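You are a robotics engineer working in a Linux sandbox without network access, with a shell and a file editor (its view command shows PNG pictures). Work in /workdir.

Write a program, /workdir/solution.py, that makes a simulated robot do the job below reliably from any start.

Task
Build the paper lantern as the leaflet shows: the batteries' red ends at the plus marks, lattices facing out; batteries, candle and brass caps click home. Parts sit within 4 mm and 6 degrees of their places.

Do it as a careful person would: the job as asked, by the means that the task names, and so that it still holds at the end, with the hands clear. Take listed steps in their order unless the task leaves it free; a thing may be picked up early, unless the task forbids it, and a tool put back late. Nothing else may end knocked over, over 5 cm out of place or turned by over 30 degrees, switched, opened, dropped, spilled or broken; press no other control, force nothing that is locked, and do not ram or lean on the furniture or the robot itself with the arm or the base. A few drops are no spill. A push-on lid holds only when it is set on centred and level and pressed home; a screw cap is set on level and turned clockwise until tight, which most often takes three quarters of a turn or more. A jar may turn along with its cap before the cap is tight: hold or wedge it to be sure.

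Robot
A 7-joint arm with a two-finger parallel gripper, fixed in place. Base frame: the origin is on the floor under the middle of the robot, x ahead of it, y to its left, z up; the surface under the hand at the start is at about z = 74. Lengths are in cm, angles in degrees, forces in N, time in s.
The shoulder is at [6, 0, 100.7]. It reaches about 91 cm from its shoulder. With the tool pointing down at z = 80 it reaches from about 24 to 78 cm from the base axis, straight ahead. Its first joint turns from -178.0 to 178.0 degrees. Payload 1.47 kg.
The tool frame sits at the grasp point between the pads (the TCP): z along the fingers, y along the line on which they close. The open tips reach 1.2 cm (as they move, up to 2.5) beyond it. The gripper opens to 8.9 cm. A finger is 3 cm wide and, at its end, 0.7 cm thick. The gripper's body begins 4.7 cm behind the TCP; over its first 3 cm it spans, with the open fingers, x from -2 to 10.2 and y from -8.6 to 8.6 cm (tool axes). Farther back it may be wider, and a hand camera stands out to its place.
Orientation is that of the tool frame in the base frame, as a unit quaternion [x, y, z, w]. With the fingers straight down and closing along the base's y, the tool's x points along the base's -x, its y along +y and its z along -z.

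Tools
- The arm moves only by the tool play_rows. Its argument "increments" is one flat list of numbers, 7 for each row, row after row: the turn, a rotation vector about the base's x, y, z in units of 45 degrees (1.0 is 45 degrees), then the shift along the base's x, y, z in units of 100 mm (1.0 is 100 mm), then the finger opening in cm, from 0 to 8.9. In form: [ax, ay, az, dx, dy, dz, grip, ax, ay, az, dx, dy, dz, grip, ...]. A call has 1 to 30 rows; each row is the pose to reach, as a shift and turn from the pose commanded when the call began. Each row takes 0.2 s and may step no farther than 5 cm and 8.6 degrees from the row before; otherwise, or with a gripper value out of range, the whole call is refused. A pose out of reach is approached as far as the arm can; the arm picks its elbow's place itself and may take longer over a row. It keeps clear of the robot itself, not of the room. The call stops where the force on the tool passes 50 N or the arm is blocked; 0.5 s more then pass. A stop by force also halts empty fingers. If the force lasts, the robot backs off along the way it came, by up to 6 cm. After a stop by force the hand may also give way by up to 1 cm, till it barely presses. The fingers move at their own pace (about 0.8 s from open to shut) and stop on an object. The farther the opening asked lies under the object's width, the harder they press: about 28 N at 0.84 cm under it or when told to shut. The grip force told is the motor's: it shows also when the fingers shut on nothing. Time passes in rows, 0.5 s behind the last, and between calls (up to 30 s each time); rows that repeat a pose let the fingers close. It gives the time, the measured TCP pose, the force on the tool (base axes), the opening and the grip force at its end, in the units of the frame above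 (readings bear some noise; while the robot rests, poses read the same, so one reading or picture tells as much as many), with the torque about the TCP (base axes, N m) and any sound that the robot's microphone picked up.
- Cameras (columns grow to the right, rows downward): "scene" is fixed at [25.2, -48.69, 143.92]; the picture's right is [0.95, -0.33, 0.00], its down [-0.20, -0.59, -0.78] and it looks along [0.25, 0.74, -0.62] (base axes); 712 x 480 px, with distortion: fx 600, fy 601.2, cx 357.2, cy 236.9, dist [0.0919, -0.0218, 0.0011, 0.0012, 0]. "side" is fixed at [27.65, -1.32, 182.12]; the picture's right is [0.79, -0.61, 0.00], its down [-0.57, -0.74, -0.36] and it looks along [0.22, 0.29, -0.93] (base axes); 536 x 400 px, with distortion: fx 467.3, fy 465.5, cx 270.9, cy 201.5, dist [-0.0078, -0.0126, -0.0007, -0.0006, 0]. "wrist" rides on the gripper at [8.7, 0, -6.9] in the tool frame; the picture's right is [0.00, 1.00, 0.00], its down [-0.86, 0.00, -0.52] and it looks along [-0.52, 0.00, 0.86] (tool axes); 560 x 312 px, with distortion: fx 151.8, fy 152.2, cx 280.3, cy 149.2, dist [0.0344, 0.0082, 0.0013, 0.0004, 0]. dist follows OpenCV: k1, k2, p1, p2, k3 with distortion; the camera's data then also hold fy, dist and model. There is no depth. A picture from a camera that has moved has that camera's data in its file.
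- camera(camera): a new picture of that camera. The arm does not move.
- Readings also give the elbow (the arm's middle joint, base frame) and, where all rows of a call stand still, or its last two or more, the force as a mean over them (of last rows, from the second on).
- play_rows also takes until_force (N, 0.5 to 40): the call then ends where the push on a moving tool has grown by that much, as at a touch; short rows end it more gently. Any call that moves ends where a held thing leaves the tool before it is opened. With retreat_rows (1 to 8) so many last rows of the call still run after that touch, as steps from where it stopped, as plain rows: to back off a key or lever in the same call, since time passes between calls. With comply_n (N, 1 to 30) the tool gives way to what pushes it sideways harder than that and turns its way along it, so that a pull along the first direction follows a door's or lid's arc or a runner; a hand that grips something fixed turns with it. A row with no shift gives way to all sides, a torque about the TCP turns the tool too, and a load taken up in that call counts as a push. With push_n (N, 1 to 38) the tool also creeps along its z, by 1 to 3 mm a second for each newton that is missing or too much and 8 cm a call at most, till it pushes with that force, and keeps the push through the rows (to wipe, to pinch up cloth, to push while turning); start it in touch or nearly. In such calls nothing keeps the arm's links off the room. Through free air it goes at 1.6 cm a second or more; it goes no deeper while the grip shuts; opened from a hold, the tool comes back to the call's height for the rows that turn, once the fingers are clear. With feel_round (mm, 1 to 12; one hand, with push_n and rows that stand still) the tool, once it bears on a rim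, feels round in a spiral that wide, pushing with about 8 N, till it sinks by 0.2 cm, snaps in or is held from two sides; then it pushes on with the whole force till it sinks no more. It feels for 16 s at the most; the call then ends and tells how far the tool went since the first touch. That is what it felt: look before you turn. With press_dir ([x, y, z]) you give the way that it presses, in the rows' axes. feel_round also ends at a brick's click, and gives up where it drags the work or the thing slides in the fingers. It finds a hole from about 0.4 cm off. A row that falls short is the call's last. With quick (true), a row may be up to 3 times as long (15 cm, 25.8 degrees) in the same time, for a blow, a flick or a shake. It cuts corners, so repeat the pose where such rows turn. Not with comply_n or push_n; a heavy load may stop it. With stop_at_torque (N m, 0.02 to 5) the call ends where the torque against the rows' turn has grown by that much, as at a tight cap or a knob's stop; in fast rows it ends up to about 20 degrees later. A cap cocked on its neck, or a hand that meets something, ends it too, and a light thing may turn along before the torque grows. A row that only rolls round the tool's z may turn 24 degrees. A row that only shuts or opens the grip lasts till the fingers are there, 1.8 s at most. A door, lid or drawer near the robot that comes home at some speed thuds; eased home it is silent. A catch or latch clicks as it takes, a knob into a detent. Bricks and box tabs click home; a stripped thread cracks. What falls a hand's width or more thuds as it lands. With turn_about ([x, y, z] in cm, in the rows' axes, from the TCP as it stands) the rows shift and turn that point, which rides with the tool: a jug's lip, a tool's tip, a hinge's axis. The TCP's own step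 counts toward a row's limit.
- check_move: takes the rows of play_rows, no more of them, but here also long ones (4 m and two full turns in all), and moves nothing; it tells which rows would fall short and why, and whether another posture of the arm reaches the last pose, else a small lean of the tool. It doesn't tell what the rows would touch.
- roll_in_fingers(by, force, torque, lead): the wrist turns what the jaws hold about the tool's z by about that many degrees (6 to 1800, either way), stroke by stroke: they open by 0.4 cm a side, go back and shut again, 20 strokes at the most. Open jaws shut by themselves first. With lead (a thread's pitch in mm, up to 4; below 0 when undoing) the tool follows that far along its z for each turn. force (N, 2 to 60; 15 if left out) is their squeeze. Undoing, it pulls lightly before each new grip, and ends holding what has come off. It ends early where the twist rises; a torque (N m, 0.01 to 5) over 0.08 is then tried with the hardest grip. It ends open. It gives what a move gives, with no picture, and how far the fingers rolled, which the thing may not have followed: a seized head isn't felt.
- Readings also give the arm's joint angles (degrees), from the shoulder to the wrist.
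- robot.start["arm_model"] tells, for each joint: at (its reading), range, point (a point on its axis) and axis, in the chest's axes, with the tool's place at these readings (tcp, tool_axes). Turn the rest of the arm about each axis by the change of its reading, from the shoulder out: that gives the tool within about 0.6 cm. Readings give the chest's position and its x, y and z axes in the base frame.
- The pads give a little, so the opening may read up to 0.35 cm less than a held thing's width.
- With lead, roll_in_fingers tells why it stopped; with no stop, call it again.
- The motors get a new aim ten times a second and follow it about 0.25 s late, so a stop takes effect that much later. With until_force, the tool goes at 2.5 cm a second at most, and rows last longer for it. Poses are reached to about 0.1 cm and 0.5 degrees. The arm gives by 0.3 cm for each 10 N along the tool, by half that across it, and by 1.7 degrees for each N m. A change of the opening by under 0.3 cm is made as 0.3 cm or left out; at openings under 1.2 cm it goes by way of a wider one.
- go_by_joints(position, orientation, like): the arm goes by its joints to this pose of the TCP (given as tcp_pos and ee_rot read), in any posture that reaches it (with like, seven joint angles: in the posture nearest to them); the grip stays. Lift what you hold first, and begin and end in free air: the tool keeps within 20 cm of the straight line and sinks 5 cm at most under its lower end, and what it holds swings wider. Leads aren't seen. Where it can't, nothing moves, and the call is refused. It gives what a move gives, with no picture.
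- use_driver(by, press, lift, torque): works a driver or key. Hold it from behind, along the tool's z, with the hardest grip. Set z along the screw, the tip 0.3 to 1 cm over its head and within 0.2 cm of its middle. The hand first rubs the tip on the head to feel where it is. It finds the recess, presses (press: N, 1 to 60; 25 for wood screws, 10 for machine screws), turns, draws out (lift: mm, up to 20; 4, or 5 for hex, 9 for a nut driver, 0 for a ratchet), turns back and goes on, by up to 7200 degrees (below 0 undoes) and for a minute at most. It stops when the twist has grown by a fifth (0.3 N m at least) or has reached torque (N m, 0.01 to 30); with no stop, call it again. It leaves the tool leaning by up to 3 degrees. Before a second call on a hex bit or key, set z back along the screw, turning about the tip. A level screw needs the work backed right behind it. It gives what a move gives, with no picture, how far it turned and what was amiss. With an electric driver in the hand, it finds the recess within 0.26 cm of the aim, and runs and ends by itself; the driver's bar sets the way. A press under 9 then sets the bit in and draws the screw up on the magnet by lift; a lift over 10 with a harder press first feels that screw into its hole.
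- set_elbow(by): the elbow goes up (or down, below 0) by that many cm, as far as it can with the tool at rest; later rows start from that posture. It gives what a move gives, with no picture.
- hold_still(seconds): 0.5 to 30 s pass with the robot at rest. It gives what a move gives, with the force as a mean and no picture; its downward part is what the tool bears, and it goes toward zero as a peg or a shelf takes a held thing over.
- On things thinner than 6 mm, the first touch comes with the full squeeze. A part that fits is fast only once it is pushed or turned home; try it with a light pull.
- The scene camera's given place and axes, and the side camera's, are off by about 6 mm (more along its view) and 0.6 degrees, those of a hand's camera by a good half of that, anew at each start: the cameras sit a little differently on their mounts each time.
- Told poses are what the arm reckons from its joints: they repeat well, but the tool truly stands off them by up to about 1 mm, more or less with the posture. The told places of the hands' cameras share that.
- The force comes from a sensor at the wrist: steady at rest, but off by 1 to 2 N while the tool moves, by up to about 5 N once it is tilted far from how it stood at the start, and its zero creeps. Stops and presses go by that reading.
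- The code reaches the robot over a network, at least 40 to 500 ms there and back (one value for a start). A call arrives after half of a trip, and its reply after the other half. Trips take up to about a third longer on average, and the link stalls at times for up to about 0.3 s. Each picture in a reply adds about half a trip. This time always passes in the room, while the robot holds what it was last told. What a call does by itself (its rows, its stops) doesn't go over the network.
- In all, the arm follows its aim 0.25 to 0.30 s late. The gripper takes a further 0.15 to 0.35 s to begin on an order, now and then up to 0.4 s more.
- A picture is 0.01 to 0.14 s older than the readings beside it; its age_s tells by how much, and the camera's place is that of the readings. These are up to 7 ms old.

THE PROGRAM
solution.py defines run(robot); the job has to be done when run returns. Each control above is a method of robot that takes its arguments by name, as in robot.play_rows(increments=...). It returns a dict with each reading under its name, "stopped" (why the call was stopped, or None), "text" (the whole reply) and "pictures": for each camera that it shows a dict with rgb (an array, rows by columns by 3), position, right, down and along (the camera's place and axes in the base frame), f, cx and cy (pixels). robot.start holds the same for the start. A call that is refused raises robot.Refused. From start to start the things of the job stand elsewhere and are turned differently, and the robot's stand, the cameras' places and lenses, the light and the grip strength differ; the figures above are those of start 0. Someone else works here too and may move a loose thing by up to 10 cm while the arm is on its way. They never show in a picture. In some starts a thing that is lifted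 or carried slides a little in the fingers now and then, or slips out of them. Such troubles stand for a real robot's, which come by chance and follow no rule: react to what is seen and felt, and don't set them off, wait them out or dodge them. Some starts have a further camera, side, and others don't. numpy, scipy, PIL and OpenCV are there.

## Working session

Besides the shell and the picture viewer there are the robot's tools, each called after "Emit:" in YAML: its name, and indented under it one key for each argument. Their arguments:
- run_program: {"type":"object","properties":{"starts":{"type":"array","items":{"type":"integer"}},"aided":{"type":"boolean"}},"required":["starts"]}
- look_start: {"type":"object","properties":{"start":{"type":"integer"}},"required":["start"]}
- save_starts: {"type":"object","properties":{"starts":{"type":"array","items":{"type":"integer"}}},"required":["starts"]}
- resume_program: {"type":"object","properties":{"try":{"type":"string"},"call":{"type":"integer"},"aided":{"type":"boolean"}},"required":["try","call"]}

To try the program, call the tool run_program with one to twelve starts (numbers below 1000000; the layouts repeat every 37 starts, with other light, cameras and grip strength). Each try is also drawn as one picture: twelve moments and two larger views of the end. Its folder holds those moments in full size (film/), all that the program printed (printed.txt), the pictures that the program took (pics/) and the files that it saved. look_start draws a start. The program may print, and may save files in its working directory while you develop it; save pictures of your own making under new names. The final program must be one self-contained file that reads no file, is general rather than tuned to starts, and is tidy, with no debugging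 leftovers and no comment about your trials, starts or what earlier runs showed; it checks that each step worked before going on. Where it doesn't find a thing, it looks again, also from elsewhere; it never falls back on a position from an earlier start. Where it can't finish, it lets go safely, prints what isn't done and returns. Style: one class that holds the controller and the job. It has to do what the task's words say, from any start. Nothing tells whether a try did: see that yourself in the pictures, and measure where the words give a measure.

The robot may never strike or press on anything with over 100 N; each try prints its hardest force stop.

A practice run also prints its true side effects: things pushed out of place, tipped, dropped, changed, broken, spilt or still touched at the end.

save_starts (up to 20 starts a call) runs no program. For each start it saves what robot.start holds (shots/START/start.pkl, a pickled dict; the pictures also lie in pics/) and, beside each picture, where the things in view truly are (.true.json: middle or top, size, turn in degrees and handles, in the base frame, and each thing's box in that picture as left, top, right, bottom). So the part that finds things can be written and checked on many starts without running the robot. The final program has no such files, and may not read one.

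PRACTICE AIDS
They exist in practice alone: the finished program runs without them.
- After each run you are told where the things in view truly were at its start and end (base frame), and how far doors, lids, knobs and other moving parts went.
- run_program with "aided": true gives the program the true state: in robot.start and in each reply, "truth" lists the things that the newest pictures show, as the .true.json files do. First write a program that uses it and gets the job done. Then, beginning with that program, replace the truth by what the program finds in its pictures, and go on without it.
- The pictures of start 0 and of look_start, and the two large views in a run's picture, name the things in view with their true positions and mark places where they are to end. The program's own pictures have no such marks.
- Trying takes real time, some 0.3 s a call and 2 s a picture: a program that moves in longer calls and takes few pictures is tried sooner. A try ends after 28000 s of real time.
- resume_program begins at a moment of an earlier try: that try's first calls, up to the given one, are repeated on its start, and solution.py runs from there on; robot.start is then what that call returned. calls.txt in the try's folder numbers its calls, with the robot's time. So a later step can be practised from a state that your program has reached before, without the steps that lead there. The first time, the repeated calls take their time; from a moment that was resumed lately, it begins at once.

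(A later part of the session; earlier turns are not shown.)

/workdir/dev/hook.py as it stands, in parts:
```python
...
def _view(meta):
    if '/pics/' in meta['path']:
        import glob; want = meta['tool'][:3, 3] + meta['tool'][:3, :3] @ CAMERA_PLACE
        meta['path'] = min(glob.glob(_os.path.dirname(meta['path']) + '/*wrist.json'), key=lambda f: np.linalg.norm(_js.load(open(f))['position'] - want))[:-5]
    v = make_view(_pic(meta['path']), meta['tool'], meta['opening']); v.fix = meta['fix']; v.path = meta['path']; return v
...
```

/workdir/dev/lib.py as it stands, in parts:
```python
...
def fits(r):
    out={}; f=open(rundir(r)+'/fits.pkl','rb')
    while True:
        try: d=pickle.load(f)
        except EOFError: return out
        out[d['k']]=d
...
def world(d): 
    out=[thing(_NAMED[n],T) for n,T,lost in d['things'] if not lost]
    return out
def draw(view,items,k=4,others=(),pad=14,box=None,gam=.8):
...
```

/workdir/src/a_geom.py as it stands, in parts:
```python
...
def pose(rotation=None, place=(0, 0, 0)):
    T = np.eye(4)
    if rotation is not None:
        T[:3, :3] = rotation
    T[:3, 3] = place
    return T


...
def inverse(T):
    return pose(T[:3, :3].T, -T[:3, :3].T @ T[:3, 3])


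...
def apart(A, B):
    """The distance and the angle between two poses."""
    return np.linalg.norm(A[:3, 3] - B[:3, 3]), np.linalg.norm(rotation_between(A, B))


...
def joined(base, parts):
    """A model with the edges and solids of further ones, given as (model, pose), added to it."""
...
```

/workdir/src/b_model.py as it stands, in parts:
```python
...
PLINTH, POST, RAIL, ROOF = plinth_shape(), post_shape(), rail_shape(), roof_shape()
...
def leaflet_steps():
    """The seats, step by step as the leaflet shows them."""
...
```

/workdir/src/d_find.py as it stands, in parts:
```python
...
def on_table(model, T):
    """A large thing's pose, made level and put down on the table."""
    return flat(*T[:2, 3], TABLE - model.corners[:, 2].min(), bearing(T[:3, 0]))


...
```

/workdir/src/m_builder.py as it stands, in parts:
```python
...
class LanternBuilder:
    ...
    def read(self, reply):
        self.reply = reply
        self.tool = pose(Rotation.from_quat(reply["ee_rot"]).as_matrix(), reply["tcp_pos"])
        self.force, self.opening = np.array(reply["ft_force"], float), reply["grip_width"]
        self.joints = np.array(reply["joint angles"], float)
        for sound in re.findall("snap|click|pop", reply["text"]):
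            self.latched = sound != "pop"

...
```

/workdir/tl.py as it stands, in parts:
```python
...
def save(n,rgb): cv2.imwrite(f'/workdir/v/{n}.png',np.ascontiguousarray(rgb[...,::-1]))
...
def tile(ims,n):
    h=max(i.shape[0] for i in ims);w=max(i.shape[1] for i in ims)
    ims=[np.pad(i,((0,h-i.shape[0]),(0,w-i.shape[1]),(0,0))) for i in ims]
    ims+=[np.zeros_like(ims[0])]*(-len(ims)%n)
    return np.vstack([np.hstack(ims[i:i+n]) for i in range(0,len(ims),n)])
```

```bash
        """Measures how the part lies between the pads; it may have slid or swung there."""
        held, model = self.held, self.held.item.model
        anchor = apply(held.grip, held.manner.anchor)
        T, pivot = view.tool @ held.grip, view.tool @ shift(*anchor)
        result = fit(model, T, [view], (0.15, 0.01, 0.06, 0.2, 2, 0.3), (), (4, 3, 2, 1.5, 1.5), pivot)
        slid = [fit(model, start @ inverse(pivot) @ T, [view], (0.15, 0.01, 0.3, 0.2, 4, 0.3), (), (6, 4, 3, 2, 1.5), start)
                for drop in (0, 0.4, 0.8, 1.2, 1.7, 2.2) for swing in (-18, -8, 0, 8, 18)
                for start in [moved(pivot, -drop * Z) @ turn(Y, swing)]]
        best = max(slid, key=lambda other: other.score - 0.004 * apart(other.pose, T)[1])
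        self.note("hold", judged(result, [view], ()), vec(inverse(pivot) @ result.pose @ inverse(T) @ pivot)[::2], f"| alt {best.score:.2f}", vec(inverse(pivot) @ best.pose @ inverse(T) @ pivot)[::2], self.opening)  #DEV
        if best.score - 0.004 * apart(best.pose, T)[1] > result.score + 0.08:
            result = best
            self.note("SLID", judged(result, [view], ()), vec(inverse(pivot) @ result.pose @ inverse(T) @ pivot)[::2])  #DEV
        held.grip = straightened(inverse(view.tool) @ result.pose, held.manner)
        held.item.pose = view.tool @ held.grip

    def pick(self, item, plan):
        """Takes a thing as planned and lifts it; tells whether the plan still fitted it."""
        planned = item.pose @ plan.grasp
        self.travel(standoff(item, planned), plan.opening)
        if not self.relocate(item, item.views + [self.snap()]):
            item.lost = True
            self.inspect(item)
            return False
        tool = item.pose @ plan.grasp
        distance, angle = apart(planned, tool)
        if distance > 0.6 or angle > 7:
            return False
        before = standoff(item, tool)
        self.line(before)
        self.play(straight_leg(before, tool @ shift(z=-0.6), 0.4) + straight_leg(tool @ shift(z=-0.6), tool, 0.15), until_force=5)
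        if apart(self.tool, tool)[0] > 0.25:
            self.line(before)
            raise RuntimeError(f"the fingers met something at a {item.model.name}")
        self.set_fingers(plan.manner.width - 0.9)
        if not -0.3 < self.opening - plan.manner.width < 0.3:
            self.set_fingers(plan.opening)
            self.line(before)
            raise RuntimeError(f"the fingers did not get hold of a {item.model.name}")
        grip = straightened(inverse(self.tool) @ item.pose, plan.manner)
        self.held = SimpleNamespace(item=item, grip=grip, manner=plan.manner, width=self.opening, origin=item.pose)
        item.carrier, item.views = None, []
        self.rise(lift_of(item) + 1.5, 0.8)
        self.check_hold()
        self.measure_hold(self.snap())
        return True

    def let_go(self, rise):
        """Opens the fingers a little and draws them up."""
        held, self.held = self.held, None
        held.item.pose = self.tool @ held.grip
        self.set_fingers(held.manner.width + RELEASE)
        self.rise(rise, 1.2)

    def lower(self, goal, force=4.0, step=0.1):
        """Goes slowly to a pose or to a touch before it; gives the height that is left."""
        self.line(goal, step, until_force=force)
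        self.check_hold()
        return self.tool[2, 3] - goal[2, 3]

    def put_down(self, place):
        """Lets the held thing go where it touches down, with the tool at about this pose."""
        self.travel(moved(place, HOVER * Z))
        self.lower(moved(place, 0.7 * Z), 4, 0.5)
        self.lower(moved(place, -0.5 * Z), 3, 0.08)
        self.let_go(HOVER + 2)

    def set_aside(self, plan):
        """Puts the held thing on a free place."""
        item = self.held.item
        self.measure_hold(self.snap())
        place = plan.place @ inverse(plan.grasp) @ inverse(self.held.grip)
        place[:3, :3] = plan.place[:3, :3]
        self.put_down(place)
        item.pose, item.moves = plan.goal, item.moves + 1

    # ------------------------------------------------------------ mounting

    def enter(self, seat_tool, seat):
        """Feels round a seat until the held part dips into it; gives the tool's pose at the seat."""
        depth, first = min(0.7, seat.entry - 0.05), 2 * seat.tries % 7
        for offset in SEARCH_PATTERN[first:] + SEARCH_PATTERN[:first]:
            T = moved(seat_tool, (*offset, 0))
            if self.lower(moved(T, (seat.entry + 0.35) * Z), 5, 0.5) > 0.3:
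                break
            left = self.lower(moved(T, (seat.entry - depth) * Z))
            self.note("probe", None, np.round(offset, 2), round(left, 2), vec(self.tool @ inverse(self.aim))[3:], (self.tool - self.aim)[:3, 3], self.force)  #DEV
            if left < depth - (0.35 if seat.entry > 1 else 0.05):
                return T
            self.line(moved(T, (seat.entry + 0.35) * Z))
        raise RuntimeError(f"a {seat.model.name} did not go into its seat")

    def enter_grooves(self, panel):
        """Dips one lower corner of the held panel into its groove, then the other; gives the tool's pose at the seat."""
        side = np.sign(self.held.grip[0, 0])
        corner, to_tool = shift(side * 5.45), inverse(self.held.grip)

        def at(height, along, lean, first, second):
            slant = turn(Z, np.degrees(side * (first - second) / 10.9)) @ turn(Y, side * lean)
            return panel @ shift(side * along, first, 12 + height) @ corner @ slant @ inverse(corner) @ to_tool

        for first in ACROSS:
            if self.lower(at(0.35, -0.12, 4.5, first, 0), 4, 0.5) > 0.3:
                raise RuntimeError("a panel met something over its grooves")
            left = self.lower(at(-0.5, -0.12, 4.5, first, 0), 3, 0.08)
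            self.note("corner A", None, first, round(left, 2), apply(inverse(panel) @ self.tool @ self.held.grip, [(side * 5.45, 0, 0), (-side * 5.45, 0, 0)]).ravel(), self.force, self.reply["ft_torque"])  #DEV
            if left < 0.2:
                break
            self.line(at(0.35, -0.12, 4.5, first, 0))
        else:
            raise RuntimeError("a panel did not go into its first groove")
        for second in ACROSS:
            self.line(at(-0.5, 0.2, 4.5, first, second))
            self.play(straight_leg(self.aim, at(-0.55, 0.2, 0, first, second), 1, 0.45), until_force=3)
            corners = apply(inverse(panel) @ self.tool @ self.held.grip, [(side * 5.45, 0, 0), (-side * 5.45, 0, 0)])
            self.note("corner B", None, second, corners.ravel(), self.force, self.reply["ft_torque"], bool(self.reply["stopped"]))  #DEV
            if corners[1, 2] < 11.7:
                self.lower(at(-0.7, 0, 0, 0, 0), 6, 0.3)
                return panel @ to_tool
            self.line(at(-0.5, 0.2, 4.5, first, second))
        raise RuntimeError("a panel did not go into its second groove")

    def work_in(self, T, seat):
        """Lowers the held part to its seat, with small circles where it may hang on an edge; gives the height left."""
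        if self.tool[2, 3] > T[2, 3] + 1.5:
            self.lower(moved(T, 0.8 * Z), 6, 0.4)
        least, most = WORKING.get(seat.key[0], (0, 4))
        x, y = self.plinth.pose[:3, 0], self.plinth.pose[:3, 1] * (seat.model is not BATTERY)
        for count, radius in enumerate((0.2, 0.14, 0.26, 0.32, None)):
            left = self.lower(moved(T, -0.3 * Z), 4) - 0.3
            self.note("lowered", None, round(left, 2), self.force)  #DEV
            if count == most or count >= least and left < 0.2:
                return left
            centre = moved(T, (left - 0.15) * Z)
            self.play([moved(centre, radius * (np.cos(a) * x + np.sin(a) * y)) for a in np.linspace(0, 4 * np.pi, 13)] + [centre])

    def sits(self, item, seat, views):
        """Whether the views show a part in its seat, ready to be pressed home if it has to click."""
        self.measure_plinth(views)
        model, others = item.model, self.screens(item)
        T = moved(self.plinth.pose @ seat.pose, DETENT * (model.name in PRESSING) * Z)
        results = [fit_level(model, moved(T, up * Z) @ turn(Y, np.degrees(slant / model.radius)), views,
                             (0.2, 0.2, 0.15, 2, 2, 2), others, (4, 3, 2, 1.5, 1.5))
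                   for up, slant in ((0, 0), (0.6, 0), (0.3, 0.4), (0.3, -0.4))]
        result = max(results, key=lambda other: other.score + 0.05 * (other is results[0]))
        self.note("check", result, round(misfit(model, result.pose, T), 2), apply(result.pose, model.middle) - apply(T, model.middle), np.round([r.score for r in results], 2))  #DEV
        item.pose = result.pose
        return result.score > 0.3 and misfit(model, result.pose, T) < 0.45

    def press_home(self, item, seat):
        """Presses a part down with the finger tips until it clicks."""
        top, opening = PRESSING[item.model.name]
        point, room = (self.plinth.pose @ seat.pose)[:3, 3] + top * Z, room_of(self.others(item))
        poses = [hand_pose(point + tip_reach(opening) * Z, bearing(self.plinth.pose[:3, 0]) + k * 90) for k in range(4)]
        T = min(poses, key=lambda T: strain(T) + apart(T, self.aim)[1] / 100 + 9 * (gap(T, hand_load(opening), room) < 0.1))
        self.travel(moved(T, 3 * Z), opening)
        for _ in range(3):
            self.line(moved(T, 1.2 * Z))
            self.lower(moved(T, -0.2 * Z), 5, 0.15)
            touch = self.aim
            while not self.latched and self.force[2] < 39 and self.aim[2, 3] > T[2, 3] - 2.6:
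                deeper = np.clip((42 - self.force[2]) / 30, 0.12, 0.3)
                if not self.line(moved(self.aim, np.r_[GIVE * self.force[:2], -deeper]), 0.2):
                    break
            self.note("pressed", None, self.latched, round(self.tool[2, 3] - T[2, 3], 2), self.force, self.opening)  #DEV
            self.play(straight_leg(self.aim, touch, 0.4) + straight_leg(touch, moved(T, 3 * Z), 1.5))
            if self.latched:
                return
        raise RuntimeError(f"a {item.model.name} did not click home")

    def hover(self, plan):
        """Brings the held part over its seat, by what the camera shows of both."""
        def wanted():
            return moved(self.plinth.pose @ plan.goal @ inverse(self.held.grip), plan.rise * Z)

        for _ in range(4):
            self.travel(wanted())
            view = self.snap()
            self.measure_hold(view)
            if not self.measure_plinth([view]) and not self.measure_plinth([view], (-1, 0, 1)):
                self.find_again(self.plinth)
                raise RuntimeError("the plinth was not where it had been")
            distance, angle = apart(self.aim, wanted())
            if distance < 0.5 and angle < 3:
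                return

    def mount(self, plan):
        """Carries the held part to its seat and puts it in."""
        item, seat = self.held.item, plan.seat
        self.hover(plan)
        goal, self.latched = self.plinth.pose @ plan.goal, False
        try:
            if item.model in (CREAM_PANEL, RED_PANEL):
                T = self.enter_grooves(goal)
            else:
                T = self.enter(goal @ inverse(self.held.grip), seat)
            if self.work_in(T, seat) > max(0.8, seat.entry / 4):
                raise RuntimeError(f"a {item.model.name} stuck on its way down")
        except RuntimeError:
            self.rise(max(1, goal[2, 3] + plan.rise - (self.aim @ self.held.grip)[2, 3]) if self.held else 4, 1.0)
            self.check_hold()
            raise
        finally:
            seat.tries += 1
        self.let_go(7)
        if not self.sits(item, seat, [self.snap()]):
            self.inspect(item)
            measured = item.pose
            if not self.sits(item, seat, item.views):
                item.pose = measured
                raise RuntimeError(f"a {item.model.name} does not sit in its place")
        if item.model.name in PRESSING:
            self.press_home(item, seat)
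        item.pose, item.carrier, seat.part = self.plinth.pose @ seat.pose, self.plinth, item

    # ------------------------------------------------------------ the job

    def plan_for(self, item, seats):
        return best_plan(item, seats, self.plinth, self.things, self.table, self.held)

    def deliver(self, plan, seats):
        """Takes the held part where the plan says; after a mishap it tries anew, then sets the part down."""
        item = self.held.item
        for attempt in range(6):
            try:
                return self.mount(plan) if plan.seat else self.set_aside(plan)
            except RuntimeError as trouble:
                self.note("MISHAP", None, trouble)  #DEV
                if not self.held:
                    raise
            plan = attempt > 1 and item.model is not POST and self.plan_for(item, []) or self.plan_for(item, seats)
            if plan is None:
                break
        self.put_down(self.held.origin @ inverse(self.held.grip))

    def choose(self, seats):
        """The loose part to take next for some seats."""
        model = seats[0].model
        for _ in range(3):
            loose = [item for item in self.things if item.model is model and item.carrier is not self.plinth]
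            if model is RAIL:
                loose = sorted(loose, key=lambda item: -item.pose[2, 2] * seats[0].pose[2, 2])[:len(seats)]
            if loose:
                return min(loose, key=lambda item: (item.failures, np.linalg.norm((middle_of(item) - SHOULDER)[:2])))
            self.search_table(model)
        raise RuntimeError(f"no {model.name} was found")

    def fetch(self, item, seats):
        """One attempt at putting a part into one of the seats, or at making it ready for that."""
        item.failures += 1
        self.inspect(item)
        for _ in range(3):
            plan = self.plan_for(item, seats)
            if plan is None:
                return self.make_room(item, seats)
            self.note("plan", None, item.model.name, plan.seat and plan.seat.key, f"cost {plan.cost:.1f} open {plan.opening:.1f} gap {plan.gap:.2f} tilt {tilt_of(item.pose @ plan.grasp):.0f}/{tilt_of(plan.place):.0f}", vec(plan.grasp))  #DEV
            if self.pick(item, plan):
                item.failures -= 1
                return self.deliver(plan, seats)

    def make_room(self, item, seats):
        """Sets aside a loose neighbour that keeps the hand from a part."""
        near = [other for other in self.others(item) if other.carrier is None and not is_large(other.model)
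                and np.linalg.norm(middle_of(other) - middle_of(item)) < 9 + other.model.radius + item.model.radius]
        for other in sorted(near, key=lambda other: np.linalg.norm(middle_of(other) - middle_of(item))) if seats else ():
            if best_plan(item, seats, self.plinth, self.others(other), self.table):
                self.note("MAKING ROOM", None, item.model.name, other.model.name)  #DEV
                return self.fetch(other, [])
        raise RuntimeError(f"there is no way to take a {item.model.name}")

    def build(self):
        if self.plinth is None:  #DEV
            self.survey()  #DEDENT
        for name, seats in self.steps:
            for _ in range(4 * len(seats) + 4):
                free = [seat for seat in seats if seat.part is None]
                if free:
                    self.checkpoint(name)  #DEV
                    try:
                        self.fetch(self.choose(free), free)
                    except RuntimeError as trouble:
                        self.note("TROUBLE", None, trouble)  #DEV
                        if self.held:
                            raise
            if any(seat.part is None for seat in seats):
                raise RuntimeError(f"the {name} are not all in place")

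    def withdraw(self):
        """Puts back whatever the hand still holds and takes the hand up and away."""
        if self.held:
            self.put_down(self.held.origin @ inverse(self.held.grip))
        self.follow_route(raised(self.place_about_axis(), 110))

    def run(self):
        for task in (self.build, self.withdraw):
            try:
                task()
            except (RuntimeError, self.robot.Refused) as trouble:
                print("Stopped:", trouble)
        missing = [name for name, seats in self.steps if any(seat.part is None for seat in seats)]
        print("Not done: " + ", ".join(missing) if missing else "The lantern is built.")


def run(robot):
    LanternBuilder(robot).run()
E
cat >> src/b_model.py <<'E'
WORKING = {"batteries": (1, 1), "candle": (0, 0), "upper rails": (1, 4), "brass caps": (0, 0)}
E
python - <<'E'
exec(open('/workdir/dev/ed.py').read())
sub('dev/hook.py',"""    try: b.build(); b.note('DONE', None)
    except SystemExit: pass
    except RuntimeError as e: b.note('GAVE UP', None, e)
""","""    try: b.run(); b.note('END', None, f'cpu {_tm.process_time():.0f}')
    except SystemExit: pass
""")
sub('dev/hook.py',"        if tag.isupper(): print(head, *rest)\n","        if tag.isupper() and s.shown < 6: s.shown += 1; print(head[:60], *rest[:1])\n")
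sub('dev/hook.py',"b.k = 0;","b.k = b.shown = 0;")
sub('dev/hook.py',"('robot', 'log', 'fits', 'reply', 'base')","('robot', 'log', 'fits', 'reply', 'base', 'shown')")
E
cat > dev/b4.py <<'E'
# composite plinth fits on the pictures of 015_start5 / 015_start1
exec(open('/workdir/dev/lib.py').read())
import time
for run in ('015_start5','015_start1'):
    F=fits(run); P0=[d for d in F.values() if d['model']=='plinth'][6]['pose']; ims=[]
    for d in [d for d in F.values() if d['model']=='plinth' and d['tag']=='refit'][20:]:
        W=world(d); pl=[t for t in W if t.model is PLINTH]
        if not pl: continue
        pl=pl[0]; seats=[s for _,ss in leaflet_steps() for s in ss]
        parts=[t for t in W if any(s.model is t.model and apart(pl.pose@s.pose,t.pose)[0]<.01 for s in seats)]
        m=joined(PLINTH,[(t.model,inverse(pl.pose)@t.pose) for t in parts]); v=_view(d['views'][-1]); t0=time.time()
        oth=[t for t in W if t is not pl and all(t is not p for p in parts)]
        out=[]
        for by in ((0,0,0),(.4,-.3,0),(2,1,0)):
            r=fit(m,moved(on_table(PLINTH,P0),by),[v],(0.4,0.4,0.03,0.1,0.1,2),oth,(6,4,3,2,1.5,1.5)); out.append(f's{r.score:.2f} {(r.pose-P0)[:2,3]} {rotation_between(P0,r.pose)[2]:.1f}')
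        print(d['k'],len(parts),f'n{r.seen:.0f}',*out,'old',(d['pose']-P0)[:2,3],f'{(time.time()-t0)/3:.2f}s',sep=' | ')
E
python dev/b4.py
```

```text
src/a_geom.py:137:def placed(T, body):
104 | 10 | n2021 | s0.63 [-0.03  0.05] 0.2 | s0.63 [-0.02  0.05] 0.2 | s0.24 [2.04 0.88] -1.0 | old | [-0.26  0.08] | 0.04s
105 | 11 | n3175 | s0.60 [-0.05  0.03] 0.1 | s0.30 [ 0.53 -0.39] -0.2 | s0.24 [2.08 0.91] -0.3 | old | [-0.14  0.04] | 0.04s
111 | 11 | n2559 | s0.60 [-0.01  0.06] 0.0 | s0.29 [ 0.21 -0.46] -0.9 | s0.27 [1.86 1.01] 0.8 | old | [0.01 0.05] | 0.03s
112 | 12 | n2731 | s0.60 [0.01 0.09] 0.1 | s0.39 [ 0.03 -0.15] -1.1 | s0.26 [2.09 0.98] 0.1 | old | [0.04 0.14] | 0.04s
118 | 12 | n2329 | s0.60 [0.03 0.01] 0.4 | s0.60 [0.03 0.01] 0.4 | s0.24 [2.   0.97] 0.1 | old | [ 0.02 -0.01] | 0.03s
119 | 13 | n2877 | s0.58 [0.01 0.02] 0.2 | s0.58 [0.02 0.02] 0.2 | s0.25 [2.07 0.98] -0.1 | old | [-0.01  0.01] | 0.04s
125 | 13 | n2306 | s0.40 [0.08 0.05] 0.0 | s0.32 [ 0.28 -0.26] 1.1 | s0.27 [2.05 1.03] -1.0 | old | [-0.1  -0.06] | 0.03s
126 | 14 | n2425 | s0.54 [0.02 0.05] 0.4 | s0.55 [0.04 0.05] 0.6 | s0.20 [2.17 0.72] 0.5 | old | [-0.08 -0.09] | 0.03s
134 | 14 | n2120 | s0.39 [ 0.14 -0.12] 0.3 | s0.38 [ 0.17 -0.13] 0.2 | s0.20 [2.02 0.92] 0.4 | old | [-0.09 -0.04] | 0.03s
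135 | 15 | n2096 | s0.40 [-0.19 -0.13] -0.5 | s0.40 [ 0.59 -0.18] 0.4 | s0.16 [1.95 0.91] 0.3 | old | [ 0.2 -0. ] | 0.03s
142 | 15 | n1630 | s0.31 [0.09 0.25] 0.2 | s0.21 [ 0.41 -0.34] 0.4 | s0.21 [1.87 0.95] 0.1 | old | [0.51 0.06] | 0.03s
144 | 15 | n1368 | s0.25 [0.02 0.04] 0.1 | s0.25 [ 0.34 -0.19] 2.3 | s0.23 [1.93 1.22] 0.8 | old | [0.31 0.05] | 0.03s
146 | 15 | n1018 | s0.22 [0.08 0.03] -0.1 | s0.24 [ 0.56 -0.06] 1.4 | s0.26 [2.06 1.07] 1.0 | old | [0.31 0.05] | 0.02s
98 | 10 | n2943 | s0.60 [-0.04 -0.03] -0.2 | s0.31 [ 0.26 -0.34] 1.3 | s0.23 [1.96 1.04] -1.3 | old | [ 0.02 -0.12] | 0.04s
104 | 10 | n1998 | s0.52 [-0.07 -0.02] 0.0 | s0.36 [ 0.22 -0.51] -0.0 | s0.30 [1.79 1.19] 0.3 | old | [-0.03 -0.  ] | 0.04s
105 | 11 | n2861 | s0.57 [-0.08 -0.03] -0.1 | s0.36 [ 0.19 -0.5 ] 0.0 | s0.30 [1.68 1.1 ] 0.1 | old | [-0.06  0.03] | 0.04s
111 | 11 | n2302 | s0.54 [-0.08 -0.02] -0.3 | s0.41 [ 0.24 -0.5 ] -1.0 | s0.25 [1.91 1.21] -0.9 | old | [ 0.01 -0.  ] | 0.03s
112 | 12 | n2760 | s0.55 [-0.1  -0.03] -0.2 | s0.36 [ 0.19 -0.45] -0.8 | s0.26 [1.84 1.19] -0.4 | old | [-0.19 -0.08] | 0.04s
118 | 12 | n2697 | s0.56 [-0.06 -0.06] -0.1 | s0.37 [ 0.15 -0.43] -0.5 | s0.28 [2.   1.22] -0.4 | old | [-0.    0.02] | 0.04s
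119 | 13 | n3006 | s0.56 [-0.09 -0.05] -0.0 | s0.35 [ 0.11 -0.43] -0.1 | s0.29 [1.88 1.22] 0.3 | old | [-0.19 -0.08] | 0.04s
121 | 13 | n1866 | s0.57 [-0.04 -0.08] 0.1 | s0.57 [-0.04 -0.08] 0.1 | s0.37 [1.69 1.05] -0.2 | old | [-0.02 -0.1 ] | 0.04s
127 | 13 | n2962 | s0.52 [-0.09 -0.08] -0.1 | s0.49 [-0.06 -0.11] 0.2 | s0.27 [1.61 1.01] -0.5 | old | [ 0.08 -0.1 ] | 0.04s
128 | 14 | n2883 | s0.53 [-0.04 -0.08] -0.1 | s0.53 [-0.03 -0.08] -0.1 | s0.30 [1.8  1.06] -0.2 | old | [ 0.06 -0.1 ] | 0.04s
134 | 14 | n2779 | s0.38 [0.26 0.13] 0.4 | s0.30 [ 0.38 -0.08] -0.8 | s0.25 [2.12 1.18] -0.2 | old | [ 0.01 -0.05] | 0.04s
136 | 14 | n3341 | s0.24 [0.09 0.1 ] 0.4 | s0.24 [ 0.47 -0.22] 0.3 | s0.21 [1.9  1.04] -0.1 | old | [-0.02 -0.24] | 0.04s
138 | 14 | n6192 | s0.14 [ 0.08 -0.08] 0.1 | s0.15 [ 0.34 -0.44] -0.5 | s0.15 [2.11 0.96] -0.2 | old | [ 0.01 -0.13] | 0.05s
```

```bash
cd /workdir && cat > dev/b5.py <<'E'
exec(open('/workdir/dev/lib.py').read())
ims=[]
for run,k in (('015_start5',125),('015_start5',134),('015_start5',142),('015_start1',136)):
    F=fits(run); P0=[d for d in F.values() if d['model']=='plinth'][6]['pose']; d=F[k]
    W=world(d); pl=[t for t in W if t.model is PLINTH][0]; seats=[s for _,ss in leaflet_steps() for s in ss]
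    parts=[t for t in W if any(s.model is t.model and apart(pl.pose@s.pose,t.pose)[0]<.01 for s in seats)]
    m=joined(PLINTH,[(t.model,inverse(pl.pose)@t.pose) for t in parts]); v=_view(d['views'][-1]); oth=[t for t in W if t is not pl and all(t is not p for p in parts)]
    ims.append(draw(v,[(m,on_table(PLINTH,P0))],2.4,oth,box=(120,0,440,240),gam=.6))
save('t1',tile(ims,2))
E
python dev/b5.py
```

```text
(no output)
```

View /workdir/v/t1.png

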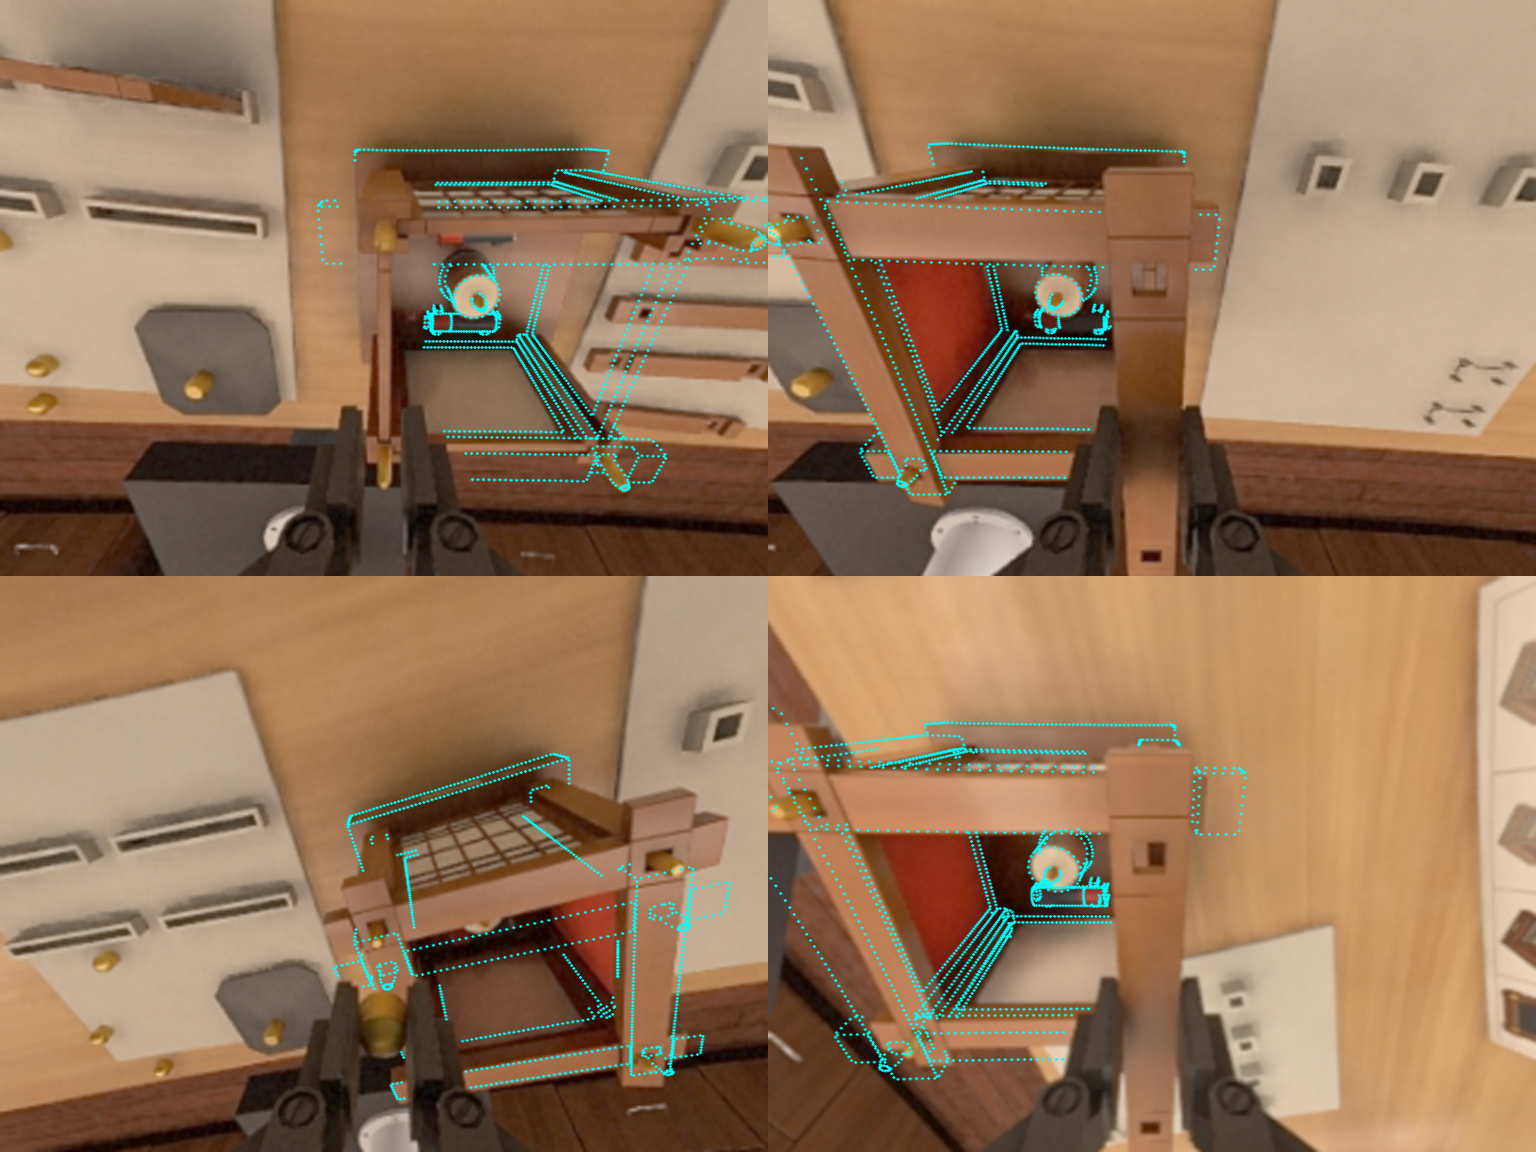

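```bash
cd /workdir && ls && wc -l src/*
```

```text
build.py
dev
pics
runs
shots
solution.py
src
start0
tl.py
v
  218 src/a_geom.py
  245 src/b_model.py
  198 src/c_fit.py
  230 src/d_find.py
  372 src/e_plan.py
  621 src/m_builder.py
 1884 total
```

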